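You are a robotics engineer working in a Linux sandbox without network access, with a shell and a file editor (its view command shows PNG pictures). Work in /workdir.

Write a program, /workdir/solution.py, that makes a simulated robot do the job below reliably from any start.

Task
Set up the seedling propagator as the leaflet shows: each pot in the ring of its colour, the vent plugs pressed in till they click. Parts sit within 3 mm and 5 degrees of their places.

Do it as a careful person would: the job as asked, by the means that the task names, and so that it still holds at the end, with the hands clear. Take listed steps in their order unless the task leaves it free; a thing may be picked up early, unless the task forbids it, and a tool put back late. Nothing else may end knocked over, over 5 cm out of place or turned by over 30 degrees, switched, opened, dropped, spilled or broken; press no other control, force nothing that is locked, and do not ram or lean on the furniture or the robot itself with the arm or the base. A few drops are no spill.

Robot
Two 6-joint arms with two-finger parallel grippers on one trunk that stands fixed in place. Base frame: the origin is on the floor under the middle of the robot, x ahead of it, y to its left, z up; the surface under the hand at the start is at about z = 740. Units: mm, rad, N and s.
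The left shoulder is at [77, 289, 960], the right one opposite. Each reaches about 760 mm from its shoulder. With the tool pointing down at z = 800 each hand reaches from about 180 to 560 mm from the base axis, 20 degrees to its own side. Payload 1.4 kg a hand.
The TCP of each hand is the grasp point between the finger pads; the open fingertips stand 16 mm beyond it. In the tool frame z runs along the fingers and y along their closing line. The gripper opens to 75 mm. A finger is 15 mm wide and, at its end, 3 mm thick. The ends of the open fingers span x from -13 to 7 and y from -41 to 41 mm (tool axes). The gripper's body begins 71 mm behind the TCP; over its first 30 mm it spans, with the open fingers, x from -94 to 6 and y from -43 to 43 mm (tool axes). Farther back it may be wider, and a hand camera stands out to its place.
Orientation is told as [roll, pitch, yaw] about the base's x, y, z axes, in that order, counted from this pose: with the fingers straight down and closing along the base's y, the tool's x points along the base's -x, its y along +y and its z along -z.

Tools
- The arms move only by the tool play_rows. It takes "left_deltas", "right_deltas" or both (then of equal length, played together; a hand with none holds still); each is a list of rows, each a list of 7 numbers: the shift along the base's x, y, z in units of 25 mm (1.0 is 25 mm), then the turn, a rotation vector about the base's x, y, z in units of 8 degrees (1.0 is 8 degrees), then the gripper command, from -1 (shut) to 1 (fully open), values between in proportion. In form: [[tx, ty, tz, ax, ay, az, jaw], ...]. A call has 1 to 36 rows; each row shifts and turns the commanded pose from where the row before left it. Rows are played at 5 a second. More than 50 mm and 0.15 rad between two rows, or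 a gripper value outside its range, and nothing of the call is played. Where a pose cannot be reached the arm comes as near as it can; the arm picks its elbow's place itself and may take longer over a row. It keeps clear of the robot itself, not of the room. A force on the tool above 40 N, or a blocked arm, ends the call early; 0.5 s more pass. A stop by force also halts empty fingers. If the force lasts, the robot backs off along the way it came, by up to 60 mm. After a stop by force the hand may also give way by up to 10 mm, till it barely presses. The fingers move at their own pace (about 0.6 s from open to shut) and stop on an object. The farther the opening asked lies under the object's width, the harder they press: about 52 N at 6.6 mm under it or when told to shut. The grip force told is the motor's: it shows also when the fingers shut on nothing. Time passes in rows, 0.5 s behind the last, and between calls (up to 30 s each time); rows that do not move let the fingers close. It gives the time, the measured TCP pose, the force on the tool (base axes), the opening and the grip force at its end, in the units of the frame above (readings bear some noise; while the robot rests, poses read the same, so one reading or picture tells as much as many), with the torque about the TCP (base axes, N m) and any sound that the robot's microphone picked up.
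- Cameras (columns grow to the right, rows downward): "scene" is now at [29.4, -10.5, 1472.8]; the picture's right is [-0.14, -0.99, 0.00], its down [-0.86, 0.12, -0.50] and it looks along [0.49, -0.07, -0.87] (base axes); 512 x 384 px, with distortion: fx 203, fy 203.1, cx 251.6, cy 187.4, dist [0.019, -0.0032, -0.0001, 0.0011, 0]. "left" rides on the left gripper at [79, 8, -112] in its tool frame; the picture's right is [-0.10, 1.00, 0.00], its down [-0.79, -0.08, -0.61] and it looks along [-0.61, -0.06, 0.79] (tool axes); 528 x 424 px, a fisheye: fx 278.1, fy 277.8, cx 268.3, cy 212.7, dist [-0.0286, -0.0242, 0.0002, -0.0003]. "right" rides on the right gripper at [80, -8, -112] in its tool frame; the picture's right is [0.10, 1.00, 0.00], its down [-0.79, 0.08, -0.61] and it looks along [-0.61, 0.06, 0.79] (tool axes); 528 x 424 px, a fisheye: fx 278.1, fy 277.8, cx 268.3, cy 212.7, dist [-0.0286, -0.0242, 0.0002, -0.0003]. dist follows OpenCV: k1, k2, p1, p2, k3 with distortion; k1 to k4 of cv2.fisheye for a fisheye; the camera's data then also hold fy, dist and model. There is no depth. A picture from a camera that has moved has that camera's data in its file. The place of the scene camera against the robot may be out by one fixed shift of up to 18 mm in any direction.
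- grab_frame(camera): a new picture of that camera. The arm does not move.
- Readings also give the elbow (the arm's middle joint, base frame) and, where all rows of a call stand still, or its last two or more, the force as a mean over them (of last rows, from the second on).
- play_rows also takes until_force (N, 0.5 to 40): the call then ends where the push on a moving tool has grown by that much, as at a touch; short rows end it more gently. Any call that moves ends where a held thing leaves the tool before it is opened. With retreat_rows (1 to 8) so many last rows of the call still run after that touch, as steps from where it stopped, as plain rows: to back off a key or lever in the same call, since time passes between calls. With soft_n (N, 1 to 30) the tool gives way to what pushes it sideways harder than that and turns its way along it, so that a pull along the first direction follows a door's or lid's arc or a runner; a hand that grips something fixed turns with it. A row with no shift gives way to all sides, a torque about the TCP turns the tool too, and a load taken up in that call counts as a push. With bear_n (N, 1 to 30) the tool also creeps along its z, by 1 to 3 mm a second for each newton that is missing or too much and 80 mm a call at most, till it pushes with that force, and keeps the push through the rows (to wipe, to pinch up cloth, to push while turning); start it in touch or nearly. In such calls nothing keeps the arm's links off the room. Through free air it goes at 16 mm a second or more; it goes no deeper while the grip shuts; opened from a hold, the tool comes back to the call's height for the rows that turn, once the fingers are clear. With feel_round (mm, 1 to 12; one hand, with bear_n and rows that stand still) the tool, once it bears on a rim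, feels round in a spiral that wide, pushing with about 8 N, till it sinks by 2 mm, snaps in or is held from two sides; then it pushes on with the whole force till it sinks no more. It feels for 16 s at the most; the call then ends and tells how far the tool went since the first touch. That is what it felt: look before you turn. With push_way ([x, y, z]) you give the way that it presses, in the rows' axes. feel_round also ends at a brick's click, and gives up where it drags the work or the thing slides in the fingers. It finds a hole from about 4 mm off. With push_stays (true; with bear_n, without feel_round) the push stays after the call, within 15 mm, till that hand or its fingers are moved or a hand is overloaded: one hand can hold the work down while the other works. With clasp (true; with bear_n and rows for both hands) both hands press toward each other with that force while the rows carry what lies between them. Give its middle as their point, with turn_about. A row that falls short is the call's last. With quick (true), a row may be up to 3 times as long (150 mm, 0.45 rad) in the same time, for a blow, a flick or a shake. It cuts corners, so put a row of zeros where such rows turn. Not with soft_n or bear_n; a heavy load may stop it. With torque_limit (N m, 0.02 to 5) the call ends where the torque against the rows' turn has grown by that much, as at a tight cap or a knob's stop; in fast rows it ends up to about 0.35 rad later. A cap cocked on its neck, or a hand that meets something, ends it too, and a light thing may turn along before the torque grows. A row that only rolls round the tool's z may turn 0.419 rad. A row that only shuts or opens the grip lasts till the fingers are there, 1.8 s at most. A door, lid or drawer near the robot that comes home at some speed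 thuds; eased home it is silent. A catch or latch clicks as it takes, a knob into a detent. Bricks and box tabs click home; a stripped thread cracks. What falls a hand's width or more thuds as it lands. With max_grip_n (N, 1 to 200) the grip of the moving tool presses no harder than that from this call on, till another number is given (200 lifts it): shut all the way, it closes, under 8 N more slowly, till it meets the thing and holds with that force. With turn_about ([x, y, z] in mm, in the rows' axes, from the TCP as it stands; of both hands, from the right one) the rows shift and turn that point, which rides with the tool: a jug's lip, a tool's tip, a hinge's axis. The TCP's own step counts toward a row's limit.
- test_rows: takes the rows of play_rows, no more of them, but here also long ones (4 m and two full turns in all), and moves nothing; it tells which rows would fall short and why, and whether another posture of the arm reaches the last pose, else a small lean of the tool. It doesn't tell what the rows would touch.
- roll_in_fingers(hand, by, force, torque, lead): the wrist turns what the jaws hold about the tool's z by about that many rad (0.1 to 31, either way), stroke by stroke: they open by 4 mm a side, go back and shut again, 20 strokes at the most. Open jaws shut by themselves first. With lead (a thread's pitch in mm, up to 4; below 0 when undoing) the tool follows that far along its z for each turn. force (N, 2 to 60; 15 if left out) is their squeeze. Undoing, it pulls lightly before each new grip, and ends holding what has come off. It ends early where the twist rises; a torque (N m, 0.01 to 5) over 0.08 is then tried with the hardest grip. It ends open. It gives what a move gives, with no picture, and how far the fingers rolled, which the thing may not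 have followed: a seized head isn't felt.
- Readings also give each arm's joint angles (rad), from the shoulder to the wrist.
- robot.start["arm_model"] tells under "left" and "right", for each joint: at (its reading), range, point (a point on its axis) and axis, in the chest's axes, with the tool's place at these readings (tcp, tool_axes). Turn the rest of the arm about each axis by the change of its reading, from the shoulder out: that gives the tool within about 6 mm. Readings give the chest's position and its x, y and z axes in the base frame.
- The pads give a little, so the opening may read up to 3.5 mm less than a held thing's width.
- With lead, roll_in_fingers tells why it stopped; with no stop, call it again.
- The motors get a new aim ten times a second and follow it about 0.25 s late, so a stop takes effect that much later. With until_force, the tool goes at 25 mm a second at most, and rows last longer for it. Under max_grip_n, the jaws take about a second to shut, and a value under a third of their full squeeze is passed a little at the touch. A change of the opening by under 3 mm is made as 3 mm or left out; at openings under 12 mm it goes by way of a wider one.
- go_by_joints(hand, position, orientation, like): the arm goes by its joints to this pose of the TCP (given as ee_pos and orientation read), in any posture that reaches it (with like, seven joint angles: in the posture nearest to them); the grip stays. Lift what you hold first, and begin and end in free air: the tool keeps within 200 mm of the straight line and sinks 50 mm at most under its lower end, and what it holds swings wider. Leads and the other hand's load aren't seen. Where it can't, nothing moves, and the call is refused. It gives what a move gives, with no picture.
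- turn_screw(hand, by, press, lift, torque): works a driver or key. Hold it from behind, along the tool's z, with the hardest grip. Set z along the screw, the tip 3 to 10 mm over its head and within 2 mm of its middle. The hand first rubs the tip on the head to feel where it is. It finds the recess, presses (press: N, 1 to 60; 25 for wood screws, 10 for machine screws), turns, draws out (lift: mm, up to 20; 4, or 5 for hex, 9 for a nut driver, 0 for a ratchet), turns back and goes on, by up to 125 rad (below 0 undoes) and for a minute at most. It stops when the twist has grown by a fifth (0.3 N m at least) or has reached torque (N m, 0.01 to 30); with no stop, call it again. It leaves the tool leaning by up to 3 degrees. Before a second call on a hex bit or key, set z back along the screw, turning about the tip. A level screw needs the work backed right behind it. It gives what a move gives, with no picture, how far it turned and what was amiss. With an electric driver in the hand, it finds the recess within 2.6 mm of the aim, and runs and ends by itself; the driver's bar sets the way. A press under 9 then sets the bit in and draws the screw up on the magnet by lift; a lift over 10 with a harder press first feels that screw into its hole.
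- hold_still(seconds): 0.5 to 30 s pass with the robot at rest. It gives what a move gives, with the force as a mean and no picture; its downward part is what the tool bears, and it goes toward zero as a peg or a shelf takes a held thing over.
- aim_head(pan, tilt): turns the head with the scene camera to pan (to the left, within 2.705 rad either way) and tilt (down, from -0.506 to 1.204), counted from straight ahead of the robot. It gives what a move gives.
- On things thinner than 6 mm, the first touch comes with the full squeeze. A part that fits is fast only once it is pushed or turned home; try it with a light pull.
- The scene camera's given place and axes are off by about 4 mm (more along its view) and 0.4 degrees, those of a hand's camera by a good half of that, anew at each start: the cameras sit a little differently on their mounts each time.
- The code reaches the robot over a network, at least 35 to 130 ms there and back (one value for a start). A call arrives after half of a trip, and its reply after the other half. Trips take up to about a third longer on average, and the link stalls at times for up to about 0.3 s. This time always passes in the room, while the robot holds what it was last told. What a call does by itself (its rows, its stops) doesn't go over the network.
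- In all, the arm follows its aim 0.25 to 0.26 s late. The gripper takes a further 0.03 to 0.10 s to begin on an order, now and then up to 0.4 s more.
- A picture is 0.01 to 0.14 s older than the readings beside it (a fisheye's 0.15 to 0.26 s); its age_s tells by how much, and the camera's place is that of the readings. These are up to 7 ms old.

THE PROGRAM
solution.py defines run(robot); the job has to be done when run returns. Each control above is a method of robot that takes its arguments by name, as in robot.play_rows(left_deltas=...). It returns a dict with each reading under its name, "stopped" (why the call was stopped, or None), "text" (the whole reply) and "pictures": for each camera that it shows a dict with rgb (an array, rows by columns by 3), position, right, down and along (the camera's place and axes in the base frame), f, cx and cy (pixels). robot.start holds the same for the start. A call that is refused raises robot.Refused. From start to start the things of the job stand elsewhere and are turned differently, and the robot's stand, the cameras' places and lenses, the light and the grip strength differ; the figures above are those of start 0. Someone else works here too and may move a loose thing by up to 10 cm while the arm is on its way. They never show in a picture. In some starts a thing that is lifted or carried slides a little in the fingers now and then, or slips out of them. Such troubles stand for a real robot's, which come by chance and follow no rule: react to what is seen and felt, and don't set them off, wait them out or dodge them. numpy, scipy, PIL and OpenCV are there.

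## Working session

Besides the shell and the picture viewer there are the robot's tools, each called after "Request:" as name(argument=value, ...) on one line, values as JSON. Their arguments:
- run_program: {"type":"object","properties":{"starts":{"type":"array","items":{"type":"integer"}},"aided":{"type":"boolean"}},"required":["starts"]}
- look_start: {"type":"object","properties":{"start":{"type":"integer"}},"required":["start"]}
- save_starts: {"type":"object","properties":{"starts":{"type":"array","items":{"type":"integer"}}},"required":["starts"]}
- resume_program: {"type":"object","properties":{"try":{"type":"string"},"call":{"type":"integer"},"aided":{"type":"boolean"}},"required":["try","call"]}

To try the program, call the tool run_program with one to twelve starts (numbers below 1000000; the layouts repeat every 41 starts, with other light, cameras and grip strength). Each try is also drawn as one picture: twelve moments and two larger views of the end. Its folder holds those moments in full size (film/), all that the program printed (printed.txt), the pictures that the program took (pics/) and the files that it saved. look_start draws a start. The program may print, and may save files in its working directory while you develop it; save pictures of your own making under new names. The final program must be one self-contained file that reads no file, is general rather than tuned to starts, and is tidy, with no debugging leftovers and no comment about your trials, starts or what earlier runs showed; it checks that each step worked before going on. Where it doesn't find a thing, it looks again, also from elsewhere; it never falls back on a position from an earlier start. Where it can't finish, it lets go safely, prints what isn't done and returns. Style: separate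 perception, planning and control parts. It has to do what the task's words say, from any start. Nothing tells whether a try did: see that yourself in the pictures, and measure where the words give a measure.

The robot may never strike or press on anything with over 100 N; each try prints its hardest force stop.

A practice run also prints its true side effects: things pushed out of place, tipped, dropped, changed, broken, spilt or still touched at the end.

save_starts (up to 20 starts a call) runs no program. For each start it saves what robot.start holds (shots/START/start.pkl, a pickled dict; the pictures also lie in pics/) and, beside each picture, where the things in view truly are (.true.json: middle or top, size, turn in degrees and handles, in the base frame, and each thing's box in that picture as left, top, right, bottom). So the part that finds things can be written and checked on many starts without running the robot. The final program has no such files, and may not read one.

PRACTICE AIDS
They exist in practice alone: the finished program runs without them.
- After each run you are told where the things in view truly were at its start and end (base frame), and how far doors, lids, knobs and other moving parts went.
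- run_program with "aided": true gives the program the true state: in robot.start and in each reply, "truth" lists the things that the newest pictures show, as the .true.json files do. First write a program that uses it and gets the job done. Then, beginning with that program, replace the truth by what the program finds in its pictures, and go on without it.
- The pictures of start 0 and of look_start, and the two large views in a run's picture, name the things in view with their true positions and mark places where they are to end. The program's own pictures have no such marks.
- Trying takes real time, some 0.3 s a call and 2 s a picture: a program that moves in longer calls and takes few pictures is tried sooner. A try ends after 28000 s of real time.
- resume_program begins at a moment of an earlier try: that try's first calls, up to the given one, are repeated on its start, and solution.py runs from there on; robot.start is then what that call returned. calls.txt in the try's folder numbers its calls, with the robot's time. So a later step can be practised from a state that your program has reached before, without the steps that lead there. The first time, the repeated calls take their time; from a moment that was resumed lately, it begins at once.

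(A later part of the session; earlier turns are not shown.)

Request:
run_program(starts=[12,14,22,26,28,17,5,1], aided=true)

```text
start 12: the program ran to its end; ended at 894 s after 561 calls; force stops 0; side effects: none; picture: runs/023_start12/film.png
truly, at the start (base frame, mm): green water tray middle [407.0, -199.0, 757.0], turned -105.0 degrees; grey pot rack middle [419.0, -578.0, 762.0], turned -113.0 degrees; clear dome middle [468.0, 84.0, 790.0], turned 107.0 degrees; orange seedling pot middle [359.0, -382.0, 774.0], turned -44.0 degrees; white seedling pot middle [245.0, -58.0, 773.0], turned 175.0 degrees; blue seedling pot middle [286.0, -361.0, 774.0], turned 3.0 degrees; yellow seedling pot middle [669.0, -478.0, 773.0], turned -84.0 degrees; black gauge tube middle [323.0, 162.0, 762.0], turned -37.0 degrees; orange float middle [347.0, 43.0, 773.0], turned 85.0 degrees; red vent plug middle [542.0, -78.0, 750.0], turned 37.0 degrees; red vent plug middle [268.0, -116.0, 750.0], turned -165.0 degrees; sealed seedling dish middle [345.0, 270.0, 748.0], turned 90.0 degrees; moss brick middle [465.0, 270.0, 748.0], turned -2.0 degrees; white seedling box right front ear middle [317.0, 363.0, 741.0], turned to -0.0 degrees (shut 90.0, open 0.0); white seedling box right side middle [406.0, 363.0, 741.0], turned to 0.0 degrees (shut 90.0, open 0.0)
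truly, at the end (base frame, mm): green water tray middle [407.0, -199.0, 757.0], turned -105.0 degrees; grey pot rack middle [407.0, -200.0, 766.0], turned -106.0 degrees; clear dome middle [408.0, -199.0, 816.0], turned 75.0 degrees; orange seedling pot middle [398.0, -138.0, 778.0], turned -16.0 degrees; white seedling pot middle [367.0, -247.0, 777.0], turned 100.0 degrees; blue seedling pot middle [450.0, -153.0, 778.0], turned 77.0 degrees; yellow seedling pot middle [419.0, -260.0, 777.0], turned -85.0 degrees; black gauge tube middle [408.0, -199.0, 766.0], turned -112.0 degrees; orange float middle [409.0, -199.0, 781.0], turned 41.0 degrees; red vent plug middle [422.0, -146.0, 848.0], turned -24.0 degrees; red vent plug middle [393.0, -252.0, 848.0], turned 136.0 degrees; white seedling box inner wall middle [272.0, 470.0, 741.0], turned to 0.0 degrees (shut 90.0, open 0.0); white seedling box wall top middle [295.0, 470.0, 741.0], turned to -0.0 degrees (shut 90.0, open 0.0); white seedling box front wall middle [319.0, 470.0, 741.0], turned to -0.0 degrees (shut 90.0, open 0.0); white seedling box right front ear middle [317.0, 363.0, 741.0], turned to -0.0 degrees (shut 90.0, open 0.0); white seedling box left front ear middle [317.0, 577.0, 741.0], turned to -0.0 degrees (shut 90.0, open 0.0)
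truly, parts that move: white seedling box right front ear turns from 90 (shut) to 0 (open) degrees: -0 at the start, -0 to -0 on the way, -0 at the end; white seedling box right side turns from 90 (shut) to 0 (open) degrees: 0 at the start, 0 to 0 on the way, 0 at the end; white seedling box inner wall turns from 90 (shut) to 0 (open) degrees: 0 at the start, 0 to 0 on the way, 0 at the end; white seedling box wall top turns from 90 (shut) to 0 (open) degrees: -0 at the start, -0 to -0 on the way, -0 at the end; white seedling box front wall turns from 90 (shut) to 0 (open) degrees: -0 at the start, -0 to -0 on the way, -0 at the end; white seedling box left front ear turns from 90 (shut) to 0 (open) degrees: -0 at the start, -0 to -0 on the way, -0 at the end; white seedling box right back ear turns from 90 (shut) to 0 (open) degrees: 0 at the start, 0 to 0 on the way, 0 at the end; white seedling box back wall turns from 90 (shut) to 0 (open) degrees: -0 at the start, -0 to -0 on the way, -0 at the end
Trying again: the yellow pot cannot be put down as it is held.
Trying again: the plug cannot be put down as it is held.
The propagator is set up.

start 14: the program ran to its end; ended at 878 s after 527 calls; force stops 0; side effects: none; picture: runs/023_start14/film.png
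truly, at the start (base frame, mm): green water tray middle [575.0, 31.0, 757.0], turned -172.0 degrees; grey pot rack middle [733.0, -265.0, 762.0], turned -91.0 degrees; clear dome middle [572.0, 246.0, 790.0], turned 134.0 degrees; orange seedling pot middle [345.0, -355.0, 774.0], turned -119.0 degrees; white seedling pot middle [451.0, -339.0, 773.0], turned -3.0 degrees; blue seedling pot middle [420.0, -22.0, 774.0], turned 1.0 degrees; yellow seedling pot middle [422.0, -184.0, 773.0], turned 133.0 degrees; black gauge tube middle [407.0, 87.0, 762.0], turned -77.0 degrees; orange float middle [343.0, 57.0, 773.0], turned 75.0 degrees; red vent plug middle [408.0, 192.0, 750.0], turned 24.0 degrees; red vent plug middle [354.0, -94.0, 750.0], turned -59.0 degrees; sealed seedling dish middle [395.0, 420.0, 748.0], turned 90.0 degrees; white seedling box right front ear middle [367.0, 513.0, 741.0], turned to -0.0 degrees (shut 90.0, open 0.0); white seedling box inner wall middle [321.0, 620.0, 741.0], turned to 0.0 degrees (shut 90.0, open 0.0); white seedling box wall top middle [345.0, 620.0, 741.0], turned to -0.0 degrees (shut 90.0, open 0.0); white seedling box right side middle [456.0, 513.0, 741.0], turned to 0.0 degrees (shut 90.0, open 0.0)
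truly, at the end (base frame, mm): green water tray middle [534.0, -123.0, 757.0], turned 135.0 degrees; grey pot rack middle [535.0, -124.0, 766.0], turned -45.0 degrees; clear dome middle [534.0, -123.0, 816.0], turned -45.0 degrees; orange seedling pot middle [477.0, -104.0, 778.0], turned -74.0 degrees; white seedling pot middle [556.0, -181.0, 777.0], turned 27.0 degrees; blue seedling pot middle [516.0, -66.0, 778.0], turned 47.0 degrees; yellow seedling pot middle [596.0, -144.0, 777.0], turned 132.0 degrees; black gauge tube middle [536.0, -124.0, 766.0], turned -75.0 degrees; orange float middle [536.0, -124.0, 781.0], turned 45.0 degrees; red vent plug middle [573.0, -162.0, 848.0], turned -21.0 degrees; red vent plug middle [495.0, -85.0, 848.0], turned -44.0 degrees; sealed seedling dish middle [395.0, 420.0, 748.0], turned 90.0 degrees; white seedling box right front ear middle [367.0, 513.0, 741.0], turned to -0.0 degrees (shut 90.0, open 0.0); white seedling box inner wall middle [321.0, 620.0, 741.0], turned to 0.0 degrees (shut 90.0, open 0.0); white seedling box wall top middle [345.0, 620.0, 741.0], turned to -0.0 degrees (shut 90.0, open 0.0); white seedling box front wall middle [369.0, 620.0, 741.0], turned to -0.0 degrees (shut 90.0, open 0.0)
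truly, parts that move: white seedling box right front ear turns from 90 (shut) to 0 (open) degrees: -0 at the start, -0 to -0 on the way, -0 at the end; white seedling box inner wall turns from 90 (shut) to 0 (open) degrees: 0 at the start, 0 to 0 on the way, 0 at the end; white seedling box wall top turns from 90 (shut) to 0 (open) degrees: -0 at the start, -0 to -0 on the way, -0 at the end; white seedling box right side turns from 90 (shut) to 0 (open) degrees: 0 at the start, 0 to 0 on the way, 0 at the end; white seedling box front wall turns from 90 (shut) to 0 (open) degrees: -0 at the start, -0 to -0 on the way, -0 at the end; white seedling box right back ear turns from 90 (shut) to 0 (open) degrees: 0 at the start, 0 to 0 on the way, 0 at the end; white seedling box right lid wing turns from 90 (shut) to 0 (open) degrees: 0 at the start, 0 to 0 on the way, 0 at the end
Trying again: the left arm was stopped (stopped in row 5 (left hand): the held thing left the tool; the commanded pose is now the measured one).
Trying again: the left arm was stopped (stopped in row 9 (left hand): the held thing left the tool; the commanded pose is now the measured one).
The propagator is set up.

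start 22: the program ran to its end; ended at 959 s after 539 calls; force stops 0; side effects: none; picture: runs/023_start22/film.png
truly, at the start (base frame, mm): green water tray middle [439.0, -149.0, 757.0], turned -176.0 degrees; grey pot rack middle [666.0, -253.0, 762.0], turned 144.0 degrees; clear dome middle [577.0, 135.0, 790.0], turned -3.0 degrees; orange seedling pot middle [364.0, -430.0, 774.0], turned -60.0 degrees; white seedling pot middle [374.0, -336.0, 773.0], turned -46.0 degrees; blue seedling pot middle [445.0, -314.0, 774.0], turned -93.0 degrees; yellow seedling pot middle [640.0, -110.0, 773.0], turned 128.0 degrees; black gauge tube middle [381.0, 120.0, 762.0], turned 77.0 degrees; orange float middle [394.0, -5.0, 773.0], turned 83.0 degrees; red vent plug middle [436.0, 194.0, 750.0], turned 73.0 degrees; red vent plug middle [671.0, -20.0, 750.0], turned 93.0 degrees; white seedling box right front ear middle [417.0, 463.0, 741.0], turned to -0.0 degrees (shut 90.0, open 0.0); sealed seedling dish middle [445.0, 370.0, 748.0], turned 90.0 degrees; white seedling box inner wall middle [372.0, 570.0, 741.0], turned to 0.0 degrees (shut 90.0, open 0.0); white seedling box wall top middle [395.0, 570.0, 741.0], turned to -0.0 degrees (shut 90.0, open 0.0); white seedling box front wall middle [419.0, 570.0, 741.0], turned to -0.0 degrees (shut 90.0, open 0.0)
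truly, at the end (base frame, mm): green water tray middle [428.0, -139.0, 757.0], turned 121.0 degrees; grey pot rack middle [429.0, -139.0, 766.0], turned 121.0 degrees; clear dome middle [427.0, -139.0, 816.0], turned -59.0 degrees; orange seedling pot middle [482.0, -173.0, 778.0], turned -29.0 degrees; white seedling pot middle [426.0, -77.0, 777.0], turned -15.0 degrees; blue seedling pot middle [435.0, -199.0, 778.0], turned -78.0 degrees; yellow seedling pot middle [378.0, -103.0, 777.0], turned 144.0 degrees; black gauge tube middle [430.0, -140.0, 766.0], turned 61.0 degrees; orange float middle [431.0, -139.0, 781.0], turned 55.0 degrees; red vent plug middle [399.0, -92.0, 848.0], turned 28.0 degrees; red vent plug middle [662.0, -23.0, 750.0], turned 93.0 degrees; white seedling box right front ear middle [417.0, 463.0, 741.0], turned to -0.0 degrees (shut 90.0, open 0.0); white seedling box inner wall middle [372.0, 570.0, 741.0], turned to 0.0 degrees (shut 90.0, open 0.0); white seedling box wall top middle [395.0, 570.0, 741.0], turned to -0.0 degrees (shut 90.0, open 0.0); sealed seedling dish middle [445.0, 370.0, 748.0], turned 90.0 degrees; white seedling box front wall middle [419.0, 570.0, 741.0], turned to -0.0 degrees (shut 90.0, open 0.0)
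truly, parts that move: white seedling box right front ear turns from 90 (shut) to 0 (open) degrees: -0 at the start, -0 to -0 on the way, -0 at the end; white seedling box inner wall turns from 90 (shut) to 0 (open) degrees: 0 at the start, 0 to 0 on the way, 0 at the end; white seedling box wall top turns from 90 (shut) to 0 (open) degrees: -0 at the start, -0 to -0 on the way, -0 at the end; white seedling box front wall turns from 90 (shut) to 0 (open) degrees: -0 at the start, -0 to -0 on the way, -0 at the end; white seedling box right side turns from 90 (shut) to 0 (open) degrees: 0 at the start, 0 to 0 on the way, 0 at the end; white seedling box right back ear turns from 90 (shut) to 0 (open) degrees: 0 at the start, 0 to 0 on the way, 0 at the end; white seedling box right lid wing turns from 90 (shut) to 0 (open) degrees: 0 at the start, 0 to 0 on the way, 0 at the end
Trying again: the fingers missed the plug.
Trying again: the plug is not where it was.
Trying again: the plug cannot be put down as it is held.
Stopped: there is no room to set the plug down. Not in place: plug.

start 26: the program ran to its end; ended at 922 s after 548 calls; force stops 0; side effects: none; picture: runs/023_start26/film.png
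truly, at the start (base frame, mm): green water tray middle [566.0, -204.0, 757.0], turned -77.0 degrees; grey pot rack middle [744.0, -514.0, 762.0], turned 34.0 degrees; clear dome middle [656.0, 73.0, 790.0], turned 91.0 degrees; orange seedling pot middle [509.0, -475.0, 774.0], turned -8.0 degrees; white seedling pot middle [555.0, -397.0, 773.0], turned 20.0 degrees; blue seedling pot middle [427.0, -378.0, 774.0], turned 126.0 degrees; yellow seedling pot middle [699.0, -297.0, 773.0], turned -10.0 degrees; black gauge tube middle [448.0, 129.0, 762.0], turned 169.0 degrees; orange float middle [455.0, -62.0, 773.0], turned 104.0 degrees; red vent plug middle [401.0, -168.0, 750.0], turned -45.0 degrees; red vent plug middle [402.0, 74.0, 750.0], turned -113.0 degrees; white seedling box inner wall middle [371.0, 470.0, 741.0], turned to 0.0 degrees (shut 90.0, open 0.0); white seedling box wall top middle [395.0, 470.0, 741.0], turned to -0.0 degrees (shut 90.0, open 0.0); white seedling box right front ear middle [417.0, 363.0, 741.0], turned to -0.0 degrees (shut 90.0, open 0.0); white seedling box front wall middle [419.0, 470.0, 741.0], turned to -0.0 degrees (shut 90.0, open 0.0); sealed seedling dish middle [445.0, 270.0, 748.0], turned 90.0 degrees
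truly, at the end (base frame, mm): green water tray middle [566.0, -204.0, 757.0], turned -77.0 degrees; grey pot rack middle [567.0, -204.0, 766.0], turned 103.0 degrees; clear dome middle [567.0, -204.0, 816.0], turned 103.0 degrees; orange seedling pot middle [605.0, -252.0, 778.0], turned 6.0 degrees; white seedling pot middle [582.0, -143.0, 777.0], turned 76.0 degrees; blue seedling pot middle [555.0, -266.0, 778.0], turned 155.0 degrees; yellow seedling pot middle [530.0, -156.0, 777.0], turned 2.0 degrees; black gauge tube middle [568.0, -205.0, 766.0], turned 133.0 degrees; orange float middle [568.0, -205.0, 781.0], turned 87.0 degrees; red vent plug middle [555.0, -151.0, 848.0], turned -62.0 degrees; red vent plug middle [580.0, -258.0, 848.0], turned -160.0 degrees; white seedling box inner wall middle [371.0, 470.0, 741.0], turned to 0.0 degrees (shut 90.0, open 0.0); white seedling box wall top middle [395.0, 470.0, 741.0], turned to -0.0 degrees (shut 90.0, open 0.0); white seedling box front wall middle [419.0, 470.0, 741.0], turned to -0.0 degrees (shut 90.0, open 0.0); white seedling box right front ear middle [417.0, 363.0, 741.0], turned to -0.0 degrees (shut 90.0, open 0.0); white seedling box left front ear middle [417.0, 577.0, 741.0], turned to -0.0 degrees (shut 90.0, open 0.0)
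truly, parts that move: white seedling box inner wall turns from 90 (shut) to 0 (open) degrees: 0 at the start, 0 to 0 on the way, 0 at the end; white seedling box wall top turns from 90 (shut) to 0 (open) degrees: -0 at the start, -0 to -0 on the way, -0 at the end; white seedling box right front ear turns from 90 (shut) to 0 (open) degrees: -0 at the start, -0 to -0 on the way, -0 at the end; white seedling box front wall turns from 90 (shut) to 0 (open) degrees: -0 at the start, -0 to -0 on the way, -0 at the end; white seedling box left front ear turns from 90 (shut) to 0 (open) degrees: -0 at the start, -0 to -0 on the way, -0 at the end; white seedling box right side turns from 90 (shut) to 0 (open) degrees: 0 at the start, 0 to 0 on the way, 0 at the end; white seedling box right back ear turns from 90 (shut) to 0 (open) degrees: 0 at the start, 0 to 0 on the way, 0 at the end; white seedling box right lid wing turns from 90 (shut) to 0 (open) degrees: 0 at the start, 0 to 0 on the way, 0 at the end
The propagator is set up.

start 28: the program ran to its end; ended at 908 s after 570 calls; force stops 0; side effects: none; picture: runs/023_start28/film.png
truly, at the start (base frame, mm): green water tray middle [439.0, -165.0, 757.0], turned 36.0 degrees; grey pot rack middle [547.0, -387.0, 762.0], turned 171.0 degrees; clear dome middle [451.0, 131.0, 790.0], turned 155.0 degrees; orange seedling pot middle [244.0, -411.0, 774.0], turned -173.0 degrees; white seedling pot middle [256.0, -322.0, 773.0], turned 122.0 degrees; blue seedling pot middle [211.0, -221.0, 774.0], turned 64.0 degrees; yellow seedling pot middle [333.0, -407.0, 773.0], turned -74.0 degrees; black gauge tube middle [197.0, -73.0, 762.0], turned -95.0 degrees; orange float middle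 [195.0, -14.0, 773.0], turned 60.0 degrees; red vent plug middle [272.0, -136.0, 750.0], turned 19.0 degrees; red vent plug middle [305.0, 18.0, 750.0], turned 13.0 degrees; sealed seedling dish middle [295.0, 370.0, 748.0], turned 90.0 degrees; moss brick middle [415.0, 370.0, 748.0], turned -2.0 degrees
truly, at the end (base frame, mm): green water tray middle [435.0, -159.0, 757.0], turned 37.0 degrees; grey pot rack middle [436.0, -159.0, 766.0], turned 37.0 degrees; clear dome middle [435.0, -159.0, 816.0], turned 36.0 degrees; orange seedling pot middle [409.0, -214.0, 778.0], turned -128.0 degrees; white seedling pot middle [498.0, -148.0, 777.0], turned 158.0 degrees; blue seedling pot middle [376.0, -171.0, 778.0], turned 146.0 degrees; yellow seedling pot middle [464.0, -104.0, 777.0], turned -67.0 degrees; black gauge tube middle [437.0, -159.0, 766.0], turned 155.0 degrees; orange float middle [437.0, -159.0, 781.0], turned 37.0 degrees; red vent plug middle [391.0, -192.0, 848.0], turned -64.0 degrees; red vent plug middle [479.0, -127.0, 848.0], turned -25.0 degrees; white seedling box right front ear middle [267.0, 463.0, 741.0], turned to -0.0 degrees (shut 90.0, open 0.0); sealed seedling dish middle [295.0, 370.0, 748.0], turned 90.0 degrees; white seedling box right side middle [356.0, 463.0, 741.0], turned to 0.0 degrees (shut 90.0, open 0.0); white seedling box inner wall middle [221.0, 570.0, 741.0], turned to 0.0 degrees (shut 90.0, open 0.0); white seedling box wall top middle [245.0, 570.0, 741.0], turned to -0.0 degrees (shut 90.0, open 0.0)
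truly, parts that move: white seedling box right front ear turns from 90 (shut) to 0 (open) degrees: -0 at the start, -0 to -0 on the way, -0 at the end; white seedling box right side turns from 90 (shut) to 0 (open) degrees: 0 at the start, 0 to 0 on the way, 0 at the end; white seedling box inner wall turns from 90 (shut) to 0 (open) degrees: 0 at the start, 0 to 0 on the way, 0 at the end; white seedling box wall top turns from 90 (shut) to 0 (open) degrees: -0 at the start, -0 to -0 on the way, -0 at the end; white seedling box right back ear turns from 90 (shut) to 0 (open) degrees: 0 at the start, 0 to 0 on the way, 0 at the end; white seedling box right lid wing turns from 90 (shut) to 0 (open) degrees: 0 at the start, 0 to 0 on the way, 0 at the end; white seedling box front wall turns from 90 (shut) to 0 (open) degrees: -0 at the start, -0 to -0 on the way, -0 at the end
Trying again: the orange pot is not where it was.
Trying again: the plug cannot be put down as it is held.
The propagator is set up.

start 17: the program ran to its end; ended at 1138 s after 666 calls; force stops 0; side effects: none; picture: runs/023_start17/film.png
truly, at the start (base frame, mm): green water tray middle [601.0, 8.0, 757.0], turned -94.0 degrees; grey pot rack middle [489.0, -468.0, 762.0], turned 114.0 degrees; clear dome middle [447.0, 164.0, 790.0], turned 87.0 degrees; orange seedling pot middle [326.0, -286.0, 774.0], turned 172.0 degrees; white seedling pot middle [506.0, -177.0, 773.0], turned -54.0 degrees; blue seedling pot middle [347.0, -441.0, 774.0], turned -26.0 degrees; yellow seedling pot middle [395.0, -293.0, 773.0], turned -94.0 degrees; black gauge tube middle [474.0, -94.0, 762.0], turned -84.0 degrees; orange float middle [434.0, -78.0, 773.0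], turned 125.0 degrees; red vent plug middle [349.0, 72.0, 750.0], turned -8.0 degrees; red vent plug middle [296.0, 150.0, 750.0], turned 133.0 degrees; sealed seedling dish middle [345.0, 320.0, 748.0], turned 90.0 degrees; moss brick middle [465.0, 320.0, 748.0], turned -2.0 degrees; white seedling box right front ear middle [317.0, 413.0, 741.0], turned to -0.0 degrees (shut 90.0, open 0.0); white seedling box right side middle [406.0, 413.0, 741.0], turned to 0.0 degrees (shut 90.0, open 0.0); white seedling box right back ear middle [493.0, 413.0, 741.0], turned to 0.0 degrees (shut 90.0, open 0.0)
truly, at the end (base frame, mm): green water tray middle [618.0, 7.0, 757.0], turned -95.0 degrees; grey pot rack middle [618.0, 8.0, 766.0], turned 85.0 degrees; clear dome middle [618.0, 7.0, 816.0], turned 85.0 degrees; orange seedling pot middle [641.0, -51.0, 778.0], turned 150.0 degrees; white seedling pot middle [652.0, 61.0, 777.0], turned -59.0 degrees; blue seedling pot middle [587.0, -45.0, 778.0], turned 30.0 degrees; yellow seedling pot middle [597.0, 65.0, 777.0], turned -39.0 degrees; black gauge tube middle [619.0, 6.0, 766.0], turned -65.0 degrees; orange float middle [620.0, 6.0, 781.0], turned 135.0 degrees; red vent plug middle [623.0, 61.0, 848.0], turned 16.0 degrees; red vent plug middle [613.0, -48.0, 848.0], turned 82.0 degrees; white seedling box right front ear middle [317.0, 413.0, 741.0], turned to -0.0 degrees (shut 90.0, open 0.0); white seedling box inner wall middle [272.0, 520.0, 741.0], turned to 0.0 degrees (shut 90.0, open 0.0); white seedling box wall top middle [295.0, 520.0, 741.0], turned to -0.0 degrees (shut 90.0, open 0.0); white seedling box front wall middle [319.0, 520.0, 741.0], turned to -0.0 degrees (shut 90.0, open 0.0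); sealed seedling dish middle [345.0, 320.0, 748.0], turned 90.0 degrees
truly, parts that move: white seedling box right front ear turns from 90 (shut) to 0 (open) degrees: -0 at the start, -0 to -0 on the way, -0 at the end; white seedling box right side turns from 90 (shut) to 0 (open) degrees: 0 at the start, 0 to 0 on the way, 0 at the end; white seedling box right back ear turns from 90 (shut) to 0 (open) degrees: 0 at the start, 0 to 0 on the way, 0 at the end; white seedling box inner wall turns from 90 (shut) to 0 (open) degrees: 0 at the start, 0 to 0 on the way, 0 at the end; white seedling box wall top turns from 90 (shut) to 0 (open) degrees: -0 at the start, -0 to -0 on the way, -0 at the end; white seedling box front wall turns from 90 (shut) to 0 (open) degrees: -0 at the start, -0 to -0 on the way, -0 at the end; white seedling box right lid wing turns from 90 (shut) to 0 (open) degrees: 0 at the start, 0 to 0 on the way, 0 at the end
Trying again: the plug cannot be put down as it is held.
The propagator is set up.

start 5: the program ran to its end; ended at 879 s after 487 calls; force stops 0; side effects: none; picture: runs/023_start5/film.png
truly, at the start (base frame, mm): green water tray middle [650.0, -119.0, 757.0], turned -158.0 degrees; grey pot rack middle [711.0, -406.0, 762.0], turned 153.0 degrees; clear dome middle [705.0, 143.0, 790.0], turned -133.0 degrees; orange seedling pot middle [488.0, -72.0, 774.0], turned -84.0 degrees; white seedling pot middle [483.0, -211.0, 773.0], turned -56.0 degrees; blue seedling pot middle [441.0, -292.0, 774.0], turned 50.0 degrees; yellow seedling pot middle [504.0, -390.0, 773.0], turned -51.0 degrees; black gauge tube middle [398.0, -42.0, 762.0], turned 74.0 degrees; orange float middle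 [472.0, 71.0, 773.0], turned 74.0 degrees; red vent plug middle [546.0, 54.0, 750.0], turned 151.0 degrees; red vent plug middle [530.0, 125.0, 750.0], turned -13.0 degrees; white seedling box inner wall middle [422.0, 520.0, 741.0], turned to 0.0 degrees (shut 90.0, open 0.0); white seedling box wall top middle [445.0, 520.0, 741.0], turned to -0.0 degrees (shut 90.0, open 0.0); white seedling box right front ear middle [467.0, 413.0, 741.0], turned to -0.0 degrees (shut 90.0, open 0.0); white seedling box front wall middle [469.0, 520.0, 741.0], turned to -0.0 degrees (shut 90.0, open 0.0); sealed seedling dish middle [495.0, 320.0, 748.0], turned 90.0 degrees
truly, at the end (base frame, mm): green water tray middle [603.0, -195.0, 757.0], turned -90.0 degrees; grey pot rack middle [601.0, -194.0, 766.0], turned -90.0 degrees; clear dome middle [705.0, 143.0, 790.0], turned -133.0 degrees; orange seedling pot middle [488.0, -72.0, 774.0], turned -84.0 degrees; white seedling pot middle [483.0, -211.0, 773.0], turned -56.0 degrees; blue seedling pot middle [631.0, -137.0, 778.0], turned 79.0 degrees; yellow seedling pot middle [463.0, -365.0, 761.0], turned -89.0 degrees; black gauge tube middle [603.0, -195.0, 766.0], turned 30.0 degrees; orange float middle [603.0, -195.0, 781.0], turned 58.0 degrees; red vent plug middle [546.0, 54.0, 750.0], turned 151.0 degrees; red vent plug middle [530.0, 125.0, 750.0], turned -13.0 degrees; white seedling box inner wall middle [422.0, 520.0, 741.0], turned to 0.0 degrees (shut 90.0, open 0.0); white seedling box wall top middle [445.0, 520.0, 741.0], turned to -0.0 degrees (shut 90.0, open 0.0); white seedling box right front ear middle [467.0, 413.0, 741.0], turned to -0.0 degrees (shut 90.0, open 0.0); white seedling box front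 wall middle [469.0, 520.0, 741.0], turned to -0.0 degrees (shut 90.0, open 0.0); sealed seedling dish middle [495.0, 320.0, 748.0], turned 90.0 degrees
truly, parts that move: white seedling box inner wall turns from 90 (shut) to 0 (open) degrees: 0 at the start, 0 to 0 on the way, 0 at the end; white seedling box wall top turns from 90 (shut) to 0 (open) degrees: -0 at the start, -0 to -0 on the way, -0 at the end; white seedling box right front ear turns from 90 (shut) to 0 (open) degrees: -0 at the start, -0 to -0 on the way, -0 at the end; white seedling box front wall turns from 90 (shut) to 0 (open) degrees: -0 at the start, -0 to -0 on the way, -0 at the end; white seedling box right side turns from 90 (shut) to 0 (open) degrees: 0 at the start, 0 to 0 on the way, 0 at the end; white seedling box right back ear turns from 90 (shut) to 0 (open) degrees: 0 at the start, 0 to 0 on the way, 0 at the end; white seedling box left front ear turns from 90 (shut) to 0 (open) degrees: -0 at the start, -0 to -0 on the way, -0 at the end
Trying again: the right hand did not get there.
Trying again: the tray is not where it was.
Trying again: the rack cannot be put down as it is held.
Trying again: the right arm was stopped (stopped in row 4 (right hand): the held thing left the tool; the commanded pose is now the measured one).
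Stopped: not found: yellow pot. Not in place: yellow pot, white pot, orange pot, dome, plug, plug.

start 1: the program ran to its end; ended at 864 s after 533 calls; force stops 0; side effects: none; picture: runs/023_start1/film.png
truly, at the start (base frame, mm): green water tray middle [525.0, -190.0, 757.0], turned -90.0 degrees; grey pot rack middle [619.0, -465.0, 762.0], turned -104.0 degrees; clear dome middle [637.0, 87.0, 790.0], turned 12.0 degrees; orange seedling pot middle [681.0, -240.0, 774.0], turned 50.0 degrees; white seedling pot middle [372.0, -227.0, 773.0], turned -69.0 degrees; blue seedling pot middle [490.0, -406.0, 774.0], turned 135.0 degrees; yellow seedling pot middle [653.0, -153.0, 773.0], turned 172.0 degrees; black gauge tube middle [415.0, -301.0, 762.0], turned -142.0 degrees; orange float middle [363.0, -133.0, 773.0], turned 81.0 degrees; red vent plug middle [360.0, -76.0, 750.0], turned 11.0 degrees; red vent plug middle [423.0, 76.0, 750.0], turned 33.0 degrees; sealed seedling dish middle [445.0, 270.0, 748.0], turned 90.0 degrees; white seedling box right front ear middle [417.0, 363.0, 741.0], turned to -0.0 degrees (shut 90.0, open 0.0); moss brick middle [565.0, 270.0, 748.0], turned -2.0 degrees
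truly, at the end (base frame, mm): green water tray middle [543.0, -191.0, 757.0], turned -90.0 degrees; grey pot rack middle [544.0, -191.0, 766.0], turned -90.0 degrees; clear dome middle [543.0, -192.0, 816.0], turned 90.0 degrees; orange seedling pot middle [518.0, -134.0, 778.0], turned 35.0 degrees; white seedling pot middle [518.0, -249.0, 777.0], turned -98.0 degrees; blue seedling pot middle [572.0, -134.0, 778.0], turned 180.0 degrees; yellow seedling pot middle [573.0, -247.0, 777.0], turned 140.0 degrees; black gauge tube middle [545.0, -191.0, 766.0], turned -128.0 degrees; orange float middle [544.0, -191.0, 781.0], turned 68.0 degrees; red vent plug middle [543.0, -247.0, 848.0], turned -33.0 degrees; red vent plug middle [543.0, -137.0, 848.0], turned 33.0 degrees; white seedling box inner wall middle [372.0, 470.0, 741.0], turned to 0.0 degrees (shut 90.0, open 0.0); white seedling box wall top middle [395.0, 470.0, 741.0], turned to -0.0 degrees (shut 90.0, open 0.0); white seedling box front wall middle [419.0, 470.0, 741.0], turned to -0.0 degrees (shut 90.0, open 0.0); white seedling box right front ear middle [417.0, 363.0, 741.0], turned to -0.0 degrees (shut 90.0, open 0.0); white seedling box left front ear middle [417.0, 577.0, 741.0], turned to -0.0 degrees (shut 90.0, open 0.0)
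truly, parts that move: white seedling box right front ear turns from 90 (shut) to 0 (open) degrees: -0 at the start, -0 to -0 on the way, -0 at the end; white seedling box inner wall turns from 90 (shut) to 0 (open) degrees: 0 at the start, 0 to 0 on the way, 0 at the end; white seedling box wall top turns from 90 (shut) to 0 (open) degrees: -0 at the start, -0 to -0 on the way, -0 at the end; white seedling box front wall turns from 90 (shut) to 0 (open) degrees: -0 at the start, -0 to -0 on the way, -0 at the end; white seedling box left front ear turns from 90 (shut) to 0 (open) degrees: -0 at the start, -0 to -0 on the way, -0 at the end; white seedling box right side turns from 90 (shut) to 0 (open) degrees: 0 at the start, 0 to 0 on the way, 0 at the end; white seedling box right back ear turns from 90 (shut) to 0 (open) degrees: 0 at the start, 0 to 0 on the way, 0 at the end; white seedling box right lid wing turns from 90 (shut) to 0 (open) degrees: 0 at the start, 0 to 0 on the way, 0 at the end
Trying again: the right arm was stopped (stopped in row 1 (right hand): the held thing left the tool; the commanded pose is now the measured one).
The propagator is set up.
```

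```bash
cd /workdir && python tmp/sum.py 023 | cut -c1-200
```

```text
023_start1 
    60 rack r7/20(0.6) .. d5.72 w5.36 . d4.94 w5.12 .. d5.04 w5.62 .. d1.53 r0.57 ok 
   209 tube r22/10(0.2) .... d0.85 r1.54 ok 
   281 float r12/15(0.1) .... d0.91 r2.1 ok 
   368 orange pot r42/40(4.9) . d3.41 r3.67 ok 
   417 yellow pot r42/35(3.2) RF74/0.89/t1 T:'stopped in row 1 (right hand): the held thing left the tool; the commanded p [the right arm was stopped (stopped in row 1 (right hand): th] S:yellow 
   464 yellow pot r42/30(2.5) . d2.37 r2.17 ok 
   522 white pot r42/10(0.2) . d1.48 r1.67 ok 
   567 blue pot r42/20(0.7) . d1.7 r2.38 ok S:rack 
   630 dome l47/40(11.4)> r1.76 
   675 dome r47/40(6.1) .. d1.34 r2.28 ok 
   756 plug r28/20(0.4) . d0.76 P12 r0.47 ok 
   802 plug r28/15(0.2) . d0.85 P9 r0.69 ok S:dome END 863.5
023_start12 
    61 rack r7/15(0.1) ..... d5.6 w7.92 ... d5.68 w6.97 ... d4.46 w4.92 .. d4.76 w7.59 . d4.32 w6.15 . d1.44 r0.83 ok 
   263 tube r22/15(0.3) .. d1.36 r1.48 ok 
   318 float r12/10(0.0) . d1.07 r0.99 ok 
   365 orange pot r42/15(0.1) . d0.61 r1.7 ok 
   412 white pot r42/10(0.4) . d1.58 r1.88 ok 
   460 yellow pot r42/35(2.8) [the yellow pot cannot be put down as it is held] r3.61 
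   512 yellow pot r42/30(1.8) .... d4.06 r4.81 S:yellow ok 
   593 blue pot r42/10(0.2) .. d1.3 r1.92 ok S:rack 
   652 dome r13/25(0.7) ... d2.15 r1.23 ok 
   728 plug r28/10(0.1) .. d1.23 P9 r0.46 ok 
   792 plug r28/10(0.0) [the plug cannot be put down as it is held] r2.79 
   830 plug r28/10(0.3) .. d1.8 P9 r0.52 ok S:dome END 893.9
023_start14 
    56 tray r10/20(15.5)> r0.5 
   127 rack r7/35(3.4) ..... d2.13 r1.35 ok 
   208 tube r22/15(0.3) . d1.45 r1.49 ok 
   253 float r12/15(0.1) .. d1.41 r1.55 ok 
   305 yellow pot r42/20(0.3) . d1.44 r1.91 ok 
   354 orange pot r42/10(0.2) .. d1.46 r1.07 ok 
   414 white pot r42/10(0.2) ... d1.1 r1.59 ok 
   467 blue pot r42/10(0.2) .. d2.67 r2.21 ok S:rack 
   544 dome l47/15(4.3)> T:'stopped in row 5 (left hand): the held thing left the tool; the commanded po [the left arm was stopped (stopped in row 5 (left hand): the ] S:dome 
   592 dome l13/15(4.3)> T:'stopped in row 9 (left hand): the held thing left the tool; the commanded po [the left arm was stopped (stopped in row 9 (left hand): the ] S:dome 
   648 dome l13/15(4.5)> r1.64 
   693 dome r47/25(0.8) .. d1.58 r1.66 ok 
   764 plug r28/15(0.1) .. d0.67 P12 r1.29 ok 
   817 plug r28/30(1.4) . d2.37 P12 r1.78 ok S:dome END 877.7
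023_start17 
    59 rack r7/35(2.7) ..... d4.67 w4.11 . d4.72 w4.98 ... d5.55 w6.13 .... d6.01 w7.74 .... d1.88 r1.41 ok 
   350 tube l22/40(4.7) .... d1.25 r1.94 ok 
   416 float l12/35(4.0) .... d2.92 r3.56 ok 
   523 white pot l42/40(6.3) .. d2.31 r1.44 ok 
   580 orange pot r42/40(4.8) ... d1.64 r3.15 ok 
   655 yellow pot r42/10(4.5)> r1.79 
   691 yellow pot l42/25(1.3) .... d0.52 r1.22 ok 
   775 blue pot r42/30(1.7) RF78/0.92/t1 .. d1.15 r1.74 ok S:rack 
   862 dome l13/45(6.8) ... d0.9 r1.39 ok 
   939 plug l28/35(3.3) [the plug cannot be put down as it is held] r5.07 
   985 plug l28/35(3.4) .. d2.17 P6 r2.26 ok 
  1052 plug r28/40(4.3) ... d1.76 P9 r2.29 ok S:dome END 1138.4
023_start22 
    56 tray r10/10(43.0)> r2.97 
   123 rack r26/35(5.0)> r1.13 
   166 rack r7/10(0.2) ... d1.12 r1.05 ok 
   229 tube r22/20(0.3) . d1.61 r1.78 ok 
   280 float r12/10(0.0) ... d0.85 r0.75 ok 
   337 yellow pot r42/35(3.3) . d3.54 r4.88 ok 
   391 blue pot r42/10(0.2) . d1.35 r1.21 S:blue ok 
   452 white pot r42/10(0.2) .. d2.14 r2.51 ok 
   505 orange pot r42/10(0.2) .. d2.14 r2.38 S:orange ok S:rack 
   587 dome l47/30(2.0) .. d1.43 r1.1 ok 
   659 plug l28/20(0.3) ... d3.49 .. d0.76 P9 r0.77 ok 
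   754 plug r28/50(8.9)> AGAIN [the fingers missed the plug] S:plug 
   827 plug r28/50(10.2)> AGAIN [the plug is not where it was] S:plug 
   878 plug r28/50(12.3)> AGAIN [the plug cannot be put down as it is held] END 959.1
023_start26 
    55 white pot r42/10(3.3)> r1.29 
   127 rack r16/50(20.4)> AGAIN AGAIN r3.12 S:rack 
   183 rack r7/25(0.6) ... d1.27 r0.69 ok 
   244 tube r22/30(1.5) .. d1.22 r1.41 ok 
   297 float r12/15(0.1) RF54/0.81/t1 .... d3.76 r3.99 ok 
   406 yellow pot r42/40(4.6) . d2.21 r3.6 ok 
   466 orange pot r42/25(0.7) . d2.06 r2.03 ok 
   509 white pot r42/20(0.5) . d1.51 r1.75 ok 
   565 blue pot r42/10(0.2) ... d1.96 r1.79 S:blue ok S:rack 
   660 dome l13/45(9.7)> r0.78 
   710 dome r13/35(2.5) .. d0.87 r0.97 ok 
   779 plug r28/20(0.3) .... d2.33 P3 r1.18 ok 
   849 plug r28/20(0.3) .. d1.39 P9 r1.33 ok S:dome END 922.3
023_start28 
    60 rack r7/15(0.3) .... d4.69 w7.93 .... d3.97 w6.07 .. d4.39 w5.98 .... d6.01 w7.19 . d1.25 r1.04 ok 
   245 tube l22/-50(5.6)> r4.05 
   299 tube r22/10(0.2) . d1.99 r1.53 ok 
   359 float l12/-50(5.4)> r0.71 
   410 float r12/10(0.0) . d1.0 r0.95 ok 
   469 yellow pot r42/10(0.2) . d1.22 r1.55 ok 
   514 white pot r42/10(0.3) .. d1.26 r1.33 ok 
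   571 blue pot r42/-10(3.8) . d2.12 r2.2 ok 
   618 orange pot r42/0(0.5) AGAIN [the orange pot is not where it was] S:orange reloc 
   644 orange pot r42/10(0.3) . d1.12 r1.9 ok S:rack 
   690 dome r13/30(1.6) ..... d1.21 r1.46 ok 
   760 plug r28/10(0.0) [the plug cannot be put down as it is held] r3.26 
   798 plug r28/10(0.1) .. d1.47 P12 r0.62 ok 
   844 plug r28/10(0.2) ... d1.83 P12 r0.53 ok S:dome END 907.6
023_start5 
    54 tray r10/20(27.3)> r2.96 
   143 rack r26/50(18.0)> r4.69 
   184 rack r26/35(6.2) [the right hand did not get there] r2.69 
   262 rack r26/35(6.2) AGAIN [the tray is not where it was] r2.76 
   318 rack r26/35(7.5) [the rack cannot be put down as it is held] r2.92 
   355 float l12/10(3.1)> r0.52 
   403 rack r26/35(9.1) ...... d1.56 r1.45 ok 
   522 tube r22/20(0.4) ... d1.71 r1.32 ok 
   583 float r12/30(1.6) . d1.58 RF34/0.76/t0 r0.74 S:float ok 
   644 blue pot r42/30(1.6) . d2.49 r3.39 ok 
   700 yellow pot r42/25(0.9) T:'stopped in row 4 (right hand): the held thing left the tool; the commanded p [the right arm was stopped (stopped in row 4 (right hand): th] S:yellow SURVEY SURVEY END 
```

```bash
cd /workdir && show(){ echo "== $1"; awk -v a=$2 -v b=$3 '$1>=a && $1<=b' runs/023_start$1/dbg.txt | grep -v " lower" | sed 's/  */ /g' | cut -c1-170; }; show 12 460 490; show 12 792 812; show 28 760 780; show 17 939 962; show 22 754 960; show 5 184 345
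```

```text
== 12
 460.1 #81 m3 white pot 33/1.00 e[-2.6 -1.1 1.7]t0.5/0 rack 229/0.94 e[-1.4 -1.3 -0.3]y-0.3t0.1/0
 460.1 released [-1. 1. -1.][0.2 0.5 0. ] fault 1.88
 460.1 DONE white pot
 460.1 MOVE yellow pot right w 42 tilt 35 cost 2.77 from [ 666. -480. 740.] to [ 418. -262. 744.] cpu 64
 472.0 #82 m3 yellow pot 76/0.81 e[ 0.5 -3.3 1. ]t0.0/0 rack 0/0.00 e[-1.4 -1.3 -0.3]y-0.3t0.1/0
 474.9 #83 m1 yellow pot 96/0.82 e[ 0. -3.2 1. ]t0.0/0 rack 0/0.00 e[-1.5 -1.3 -0.3]y-0.3t0.1/0
 479.0 #84 m2 yellow pot 107/0.85 e[ 1.2 -3.2 1. ]t0.0/0 rack 0/0.00 e[-1.5 -1.3 -0.3]y-0.3t0.1/0
 488.8 grasp miss [-0.6 0.1 -2.2][-0.1 0.1 -0. ]
== 12
 792.4 #135 m7 plug 104/1.00 e[-0.9 -1.4 -0.1]t0.7/0 dome 312/0.80 e[-1.9 -1.5 -0.1]y-0.6t0.1/0
 792.4 released [-0.2 0.2 0.3][ 0.5 -0.2 0. ] fault 0.46
 792.4 DONE plug
 792.4 MOVE plug right w 28 tilt 10 cost 0.01 from [ 267. -117. 740.] to [ 391. -254. 838.] cpu 87
 799.1 #136 m1 plug 36/1.00 e[-1.7 -0.8 0. ]t0.0/0 dome 142/0.79 e[-1.6 -1.5 -0.1]y-0.5t0.1/0
 802.8 #137 m1 plug 108/1.00 e[-1.9 -0.5 0. ]t0.0/0 dome 76/0.87 e[-1.8 -1.3 -0.2]y-0.5t0.1/0
 804.8 #138 m1 plug 122/0.96 e[-2. -0.5 0. ]t0.0/0 dome 64/0.93 e[-2. -1.2 -0.2]y-0.4t0.2/0
 804.8 grasp miss [0.1 0.6 1.5][ 0.2 -0.3 -0.1]
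 807.0 closed 26.2 28
 807.0 #139 m1 plug 100/0.98 e[-2.5 -1.1 0.9]t0.1/0 dome 64/0.90 e[-2.1 -1.2 -0.3]y-0.4t0.2/0
 809.4 #140 m1 plug 100/0.96 e[-2.6 -0.8 0.5]t0.9/1 dome 82/0.84 e[-2.1 -1.2 -0.3]y-0.5t0.2/0
 809.4 seating [0.12, 0.24, 2.0, 0.92, 1.73, 2.29]
 809.4 MISHAP the plug cannot be put down as it is held
== 28
 771.4 #132 m2 plug 36/0.99 e[0.9 0.2 0. ]t0.0/0 dome 67/0.95 e[ 0.2 -2.2 -0. ]y-1.0t0.0/0
 774.2 #133 m1 plug 108/1.00 e[ 0.8 -0.3 0. ]t0.0/0 dome 35/0.97 e[ 0.4 -2.1 -0.1]y-0.7t0.1/0
 775.9 #134 m1 plug 120/0.98 e[ 0.8 -0.6 0. ]t0.0/0 dome 20/0.97 e[ 0.7 -2. -0.1]y-0.6t0.1/0
 775.9 grasp miss [-0.2 -0.5 1.6][ 0.3 0.4 -0.2]
 777.9 closed 26.5 28
 777.9 #135 m1 plug 101/0.99 e[ 1.4 -0.4 0.4]t0.2/0 dome 17/1.00 e[ 0.8 -1.9 -0.1]y-0.6t0.1/0
 779.5 #136 m1 plug 101/1.00 e[ 1.1 -0.9 0.3]t0.7/1 dome 35/0.93 e[ 0.7 -1.9 -0.1]y-0.6t0.1/0
 779.5 seating [0.37, 0.75, 1.22, 1.05, 1.71, 1.05]
 779.5 MISHAP the plug cannot be put down as it is held
== 17
 939.0 #132 m3 dome 320/0.81 e[ 0.3 -1.6 0.2]y-0.3t0.2/0 tray 0/0.00 e[ 1.9 -1.7 0. ]y-0.4t0.0/0
 939.0 released [ 0.6 0.7 -0.2][-0.2 0. -0. ] fault 1.39
 939.0 DONE dome
 939.0 MOVE plug left w 28 tilt 35 cost 3.29 from [350. 72. 740.] to [623. 60. 838.] cpu 85
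 948.9 #133 m2 plug 84/0.99 e[ 0.4 -0.7 0. ]t0.0/0 dome 148/0.47 e[ 0.2 -1.1 -0. ]y-0.1t0.0/0
 952.5 #134 m1 plug 107/0.89 e[ 0.2 -0.2 0. ]t0.0/0 dome 73/0.38 e[ 0.2 -0.9 -0. ]y-0.1t0.0/0
 956.5 #135 m3 plug 106/0.71 e[ 0.1 -0.1 0. ]t0.0/0 dome 56/0.48 e[ 0.1 -1. -0. ]y-0.1t0.1/0
 960.5 grasp miss [-0.9 -0.5 0.3][-1. -1.1 -0. ]
 961.7 closed 26.4 28
 961.7 #136 m4 plug 97/0.78 e[ 0.8 -0.5 -1. ]t1.3/0 dome 47/0.47 e[ 0.1 -1. -0.1]y-0.1t0.1/0
== 22
 774.8 #127 m4 plug 85/0.91 e[4.6 1.8 0. ]t0.0/0
 782.2 #128 m3 plug 55/0.67 e[4.1 1.9 0. ]t0.0/0
 794.2 #129 m6 plug 55/0.38 e[4.1 1.9 0. ]t0.0/0
 795.8 AGAIN
 795.8 #130 m1 plug 58/0.51 e[3.9 1.7 0. ]t0.0/0
 807.2 grasp miss [ 5.2 -0.7 6.3][ 0.5 -1.1 -0.2]
 807.2 closed 45.8 28
 808.2 MISHAP the fingers missed the plug
 808.2 SEARCH plug
 827.1 #131 m10 plug 27/0.91 e[3.1 0.9 0. ]t0.0/0
 827.1 MOVE plug right w 28 tilt 50 cost 10.2 from [674. -19. 740.] to [ 553. -286. 740.] cpu 90
 844.3 #132 m3 plug 84/0.84 e[4.4 1.3 0. ]t0.0/0
 857.7 #133 m6 plug 53/0.41 e[4.4 1.3 0. ]t0.0/0
 859.4 AGAIN
 859.4 #134 m1 plug 51/0.30 e[4.4 1.3 0. ]t0.0/0
 859.4 MISHAP the plug is not where it was
 859.4 SEARCH plug
 878.2 #135 m3 plug 27/0.96 e[3.4 0.8 0. ]t0.0/0
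 878.2 MOVE plug right w 28 tilt 50 cost 12.3 from [674. -19. 740.] to [ 553. -286. 740.] cpu 92
 895.1 #136 m3 plug 85/0.91 e[3.8 1.4 0. ]t0.0/0
 906.5 #137 m5 plug 56/0.70 e[3.8 0.5 0. ]t0.0/0
 918.3 #138 m6 plug 55/0.26 e[3.8 0.5 0. ]t0.0/0
 920.0 AGAIN
 920.0 #139 m1 plug 54/0.32 e[3.8 0.5 0. ]t0.0/0
 931.1 grasp miss [2.1 2. 3.7][ 0. -0.2 0.1]
 932.3 closed 26.2 28
 932.3 #140 m7 plug 39/0.42 e[ 4.3 -1.1 -0.5]t1.2/0
 934.5 #141 m1 plug 39/0.59 e[ 3. 0.1 -1.2]t5.2/2
 934.5 refit 42/0.63/t7 39/0.68/t7 False
 934.5 seating [0.25, 0.95, 1.49, 0.41, 2.45, 1.14]
 934.5 MISHAP the plug cannot be put down as it is held
 959.1 END cpu 95 pics 141
== 5
 184.5 #26 m3 rack 422/0.93 e[-1.6 -5.3 0.5]y0.1t0.5/0
 184.5 released [-4. -0.7 -0.5][-0.1 -0.5 -0.1] fault 4.69
 184.5 MOVE rack right w 26 tilt 35 cost 6.2 from [ 681. -375. 740.] to [ 604. -198. 745.] cpu 38
 191.5 #27 m2 rack 272/0.97 e[-1. -4.2 0.5]y0.1t0.3/0 tray 392/0.90 e[ 0.5 -3.1 0.5]y-0.5t0.2/0
 194.9 #28 m1 rack 454/0.96 e[-1.1 -4.6 0.4]y0.1t0.3/0 tray 375/0.93 e[ 0.4 -3.2 0.6]y-0.6t0.2/0
 196.9 #29 m1 rack 489/0.85 e[-1.1 -4.7 0.3]y0.2t0.3/0 tray 351/0.97 e[ 0.3 -3.3 0.6]y-0.6t0.2/0
 200.9 grasp miss [ 0.5 -0.8 0.1][-0.1 -0.5 -0.1]
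 202.1 closed 25.1 26
 202.1 #30 m4 rack 490/0.86 e[-0.7 -5.1 0.3]y0.1t0.2/0 tray 370/0.97 e[ 0.2 -3.3 0.6]y-0.6t0.1/0
 204.0 #31 m1 rack 490/0.84 e[-1.3 -4.8 -0.2]y0.1t1.2/1 tray 388/0.94 e[ 0.2 -3.4 0.6]y-0.6t0.1/0
 213.3 #32 m2 rack 490/0.86 e[-1. -4.3 0.2]y-0.6t0.9/1 tray 13/0.88 e[ 0.4 -3.4 0.4]y-1.2t0.1/0
 234.2 MISHAP the right hand did not get there
 250.3 #33 m6 rack 490/0.85 e[-0.9 -6.1 -0.3]y-0.8t1.6/1 tray 220/0.90 e[-0.1 -4.9 0.4]y-0.9t0.1/0
 257.3 #34 m5 rack 491/0.85 e[-1.8 -6.2 -0.6]y-0.1t0.1/0 tray 191/0.97 e[-0.1 -4.9 0.4]y-0.9t0.1/0
 261.5 #35 m3 rack 356/0.96 e[-1.4 -6.1 -0.4]y-1.1t0.2/0 tray 186/0.85 e[-0.4 -4.6 0.4]y-0.9t0.1/0
 261.5 released [-2.4 0.1 0.4][ 0.1 -0.2 0.1] fault 2.69
 261.5 MOVE rack right w 26 tilt 35 cost 6.18 from [ 680. -394. 740.] to [ 604. -200. 744.] cpu 42
 267.6 #36 m2 rack 295/0.97 e[-1.6 -6.1 -0.6]y-1.1t0.2/0 tray 208/0.85 e[-0.4 -4.7 0.4]y-0.8t0.1/0
 270.8 #37 m1 rack 454/0.95 e[-1.6 -6.2 -0.7]y-1.1t0.2/0 tray 197/0.88 e[-0.5 -4.6 0.4]y-0.9t0.1/0
 275.3 #38 m3 rack 489/0.84 e[-1.6 -6.3 -0.4]y-1.0t0.2/0 tray 182/0.97 e[-0.4 -4.4 0.4]y-0.9t0.1/0
 275.3 grasp miss [-0.5 -0.1 -0.7][-0.2 0.7 -0.1]
 276.9 closed 25.1 26
 276.9 #39 m1 rack 495/0.86 e[-2.2 -6.4 -0.4]y-0.9t0.2/0 tray 181/0.96 e[-0.4 -4.4 0.4]y-0.9t0.1/0
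 278.6 #40 m1 rack 495/0.85 e[-2. -5.6 -0.2]y-0.9t1.4/1 tray 199/0.94 e[-0.5 -4.4 0.4]y-0.9t0.1/0
 289.9 #41 m2 rack 496/0.87 e[-1. -4.5 -0.4]y0.1t0.4/1 tray 9/0.84 e[-0.4 -4.5 0.4]y-0.8t0.1/0
 291.8 AGAIN
 291.8 #42 m1 rack 496/0.88 e[-1.1 -4.2 0.3]y0.1t0.3/0 tray 9/0.00 e[-0.4 -4.5 0.4]y-0.8t0.1/0
 291.8 MISHAP the tray is not where it was
 304.5 #43 m3 rack 496/0.85 e[-1.8 -7.6 -0.5]y-1.0t1.0/1 tray 221/0.89 e[-0.1 -6.5 0.4]y-0.9t0.1/0
 313.6 #44 m7 rack 497/0.86 e[-1.4 -7.7 -0.4]y-0.1t0.3/1 tray 187/0.95 e[-0.5 -5.9 0.4]y-1.0t0.1/0
 317.8 #45 m3 rack 338/0.96 e[-2.3 -7.1 -0.6]y-1.1t0.2/0 tray 178/0.82 e[-0.8 -5.9 0.4]y-0.9t0.1/0
 317.8 released [-2.4 0.1 0.6][-0. -0.2 0.1] fault 2.76
 317.8 MOVE rack right w 26 tilt 35 cost 7.51 from [ 680. -394. 739.] to [ 603. -201. 744.] cpu 46
 323.9 #46 m2 rack 292/0.97 e[-2.4 -6.9 -0.7]y-1.1t0.2/0 tray 203/0.83 e[-0.8 -5.8 0.4]y-0.9t0.1/0
 327.1 #47 m1 rack 450/0.96 e[-2.4 -6.9 -0.8]y-1.0t0.3/0 tray 192/0.87 e[-1. -5.8 0.4]y-0.9t0.1/0
 329.1 #48 m1 rack 488/0.82 e[-2.3 -6.9 -0.6]y-1.0t0.3/0 tray 185/0.97 e[-0.8 -5.5 0.4]y-0.9t0.1/0
 330.6 grasp miss [ 0. 0.7 -0.3][0.1 0.2 0.1]
 331.8 closed 25.1 26
 331.8 #49 m2 rack 492/0.86 e[-1.8 -6.7 -0.4]y0.0t0.3/0 tray 181/0.96 e[-0.8 -5.4 0.4]y-1.0t0.1/0
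 333.5 #50 m1 rack 492/0.85 e[-2. -6.6 -0.4]y-0.1t1.0/1 tray 192/0.90 e[-0.9 -5.5 0.4]y-1.0t0.2/0
 333.5 seating [0.28, 2.34, -1.59, 2.55, 2.16, 1.94]
 333.5 MISHAP the rack cannot be put down as it is held
 339.7 #51 m2 rack 491/0.83 e[-2.5 -6.3 -1.3]y-0.9t0.5/0 tray 100/0.79 e[-1.2 -5.6 0.4]y-1.0t0.2/0
```

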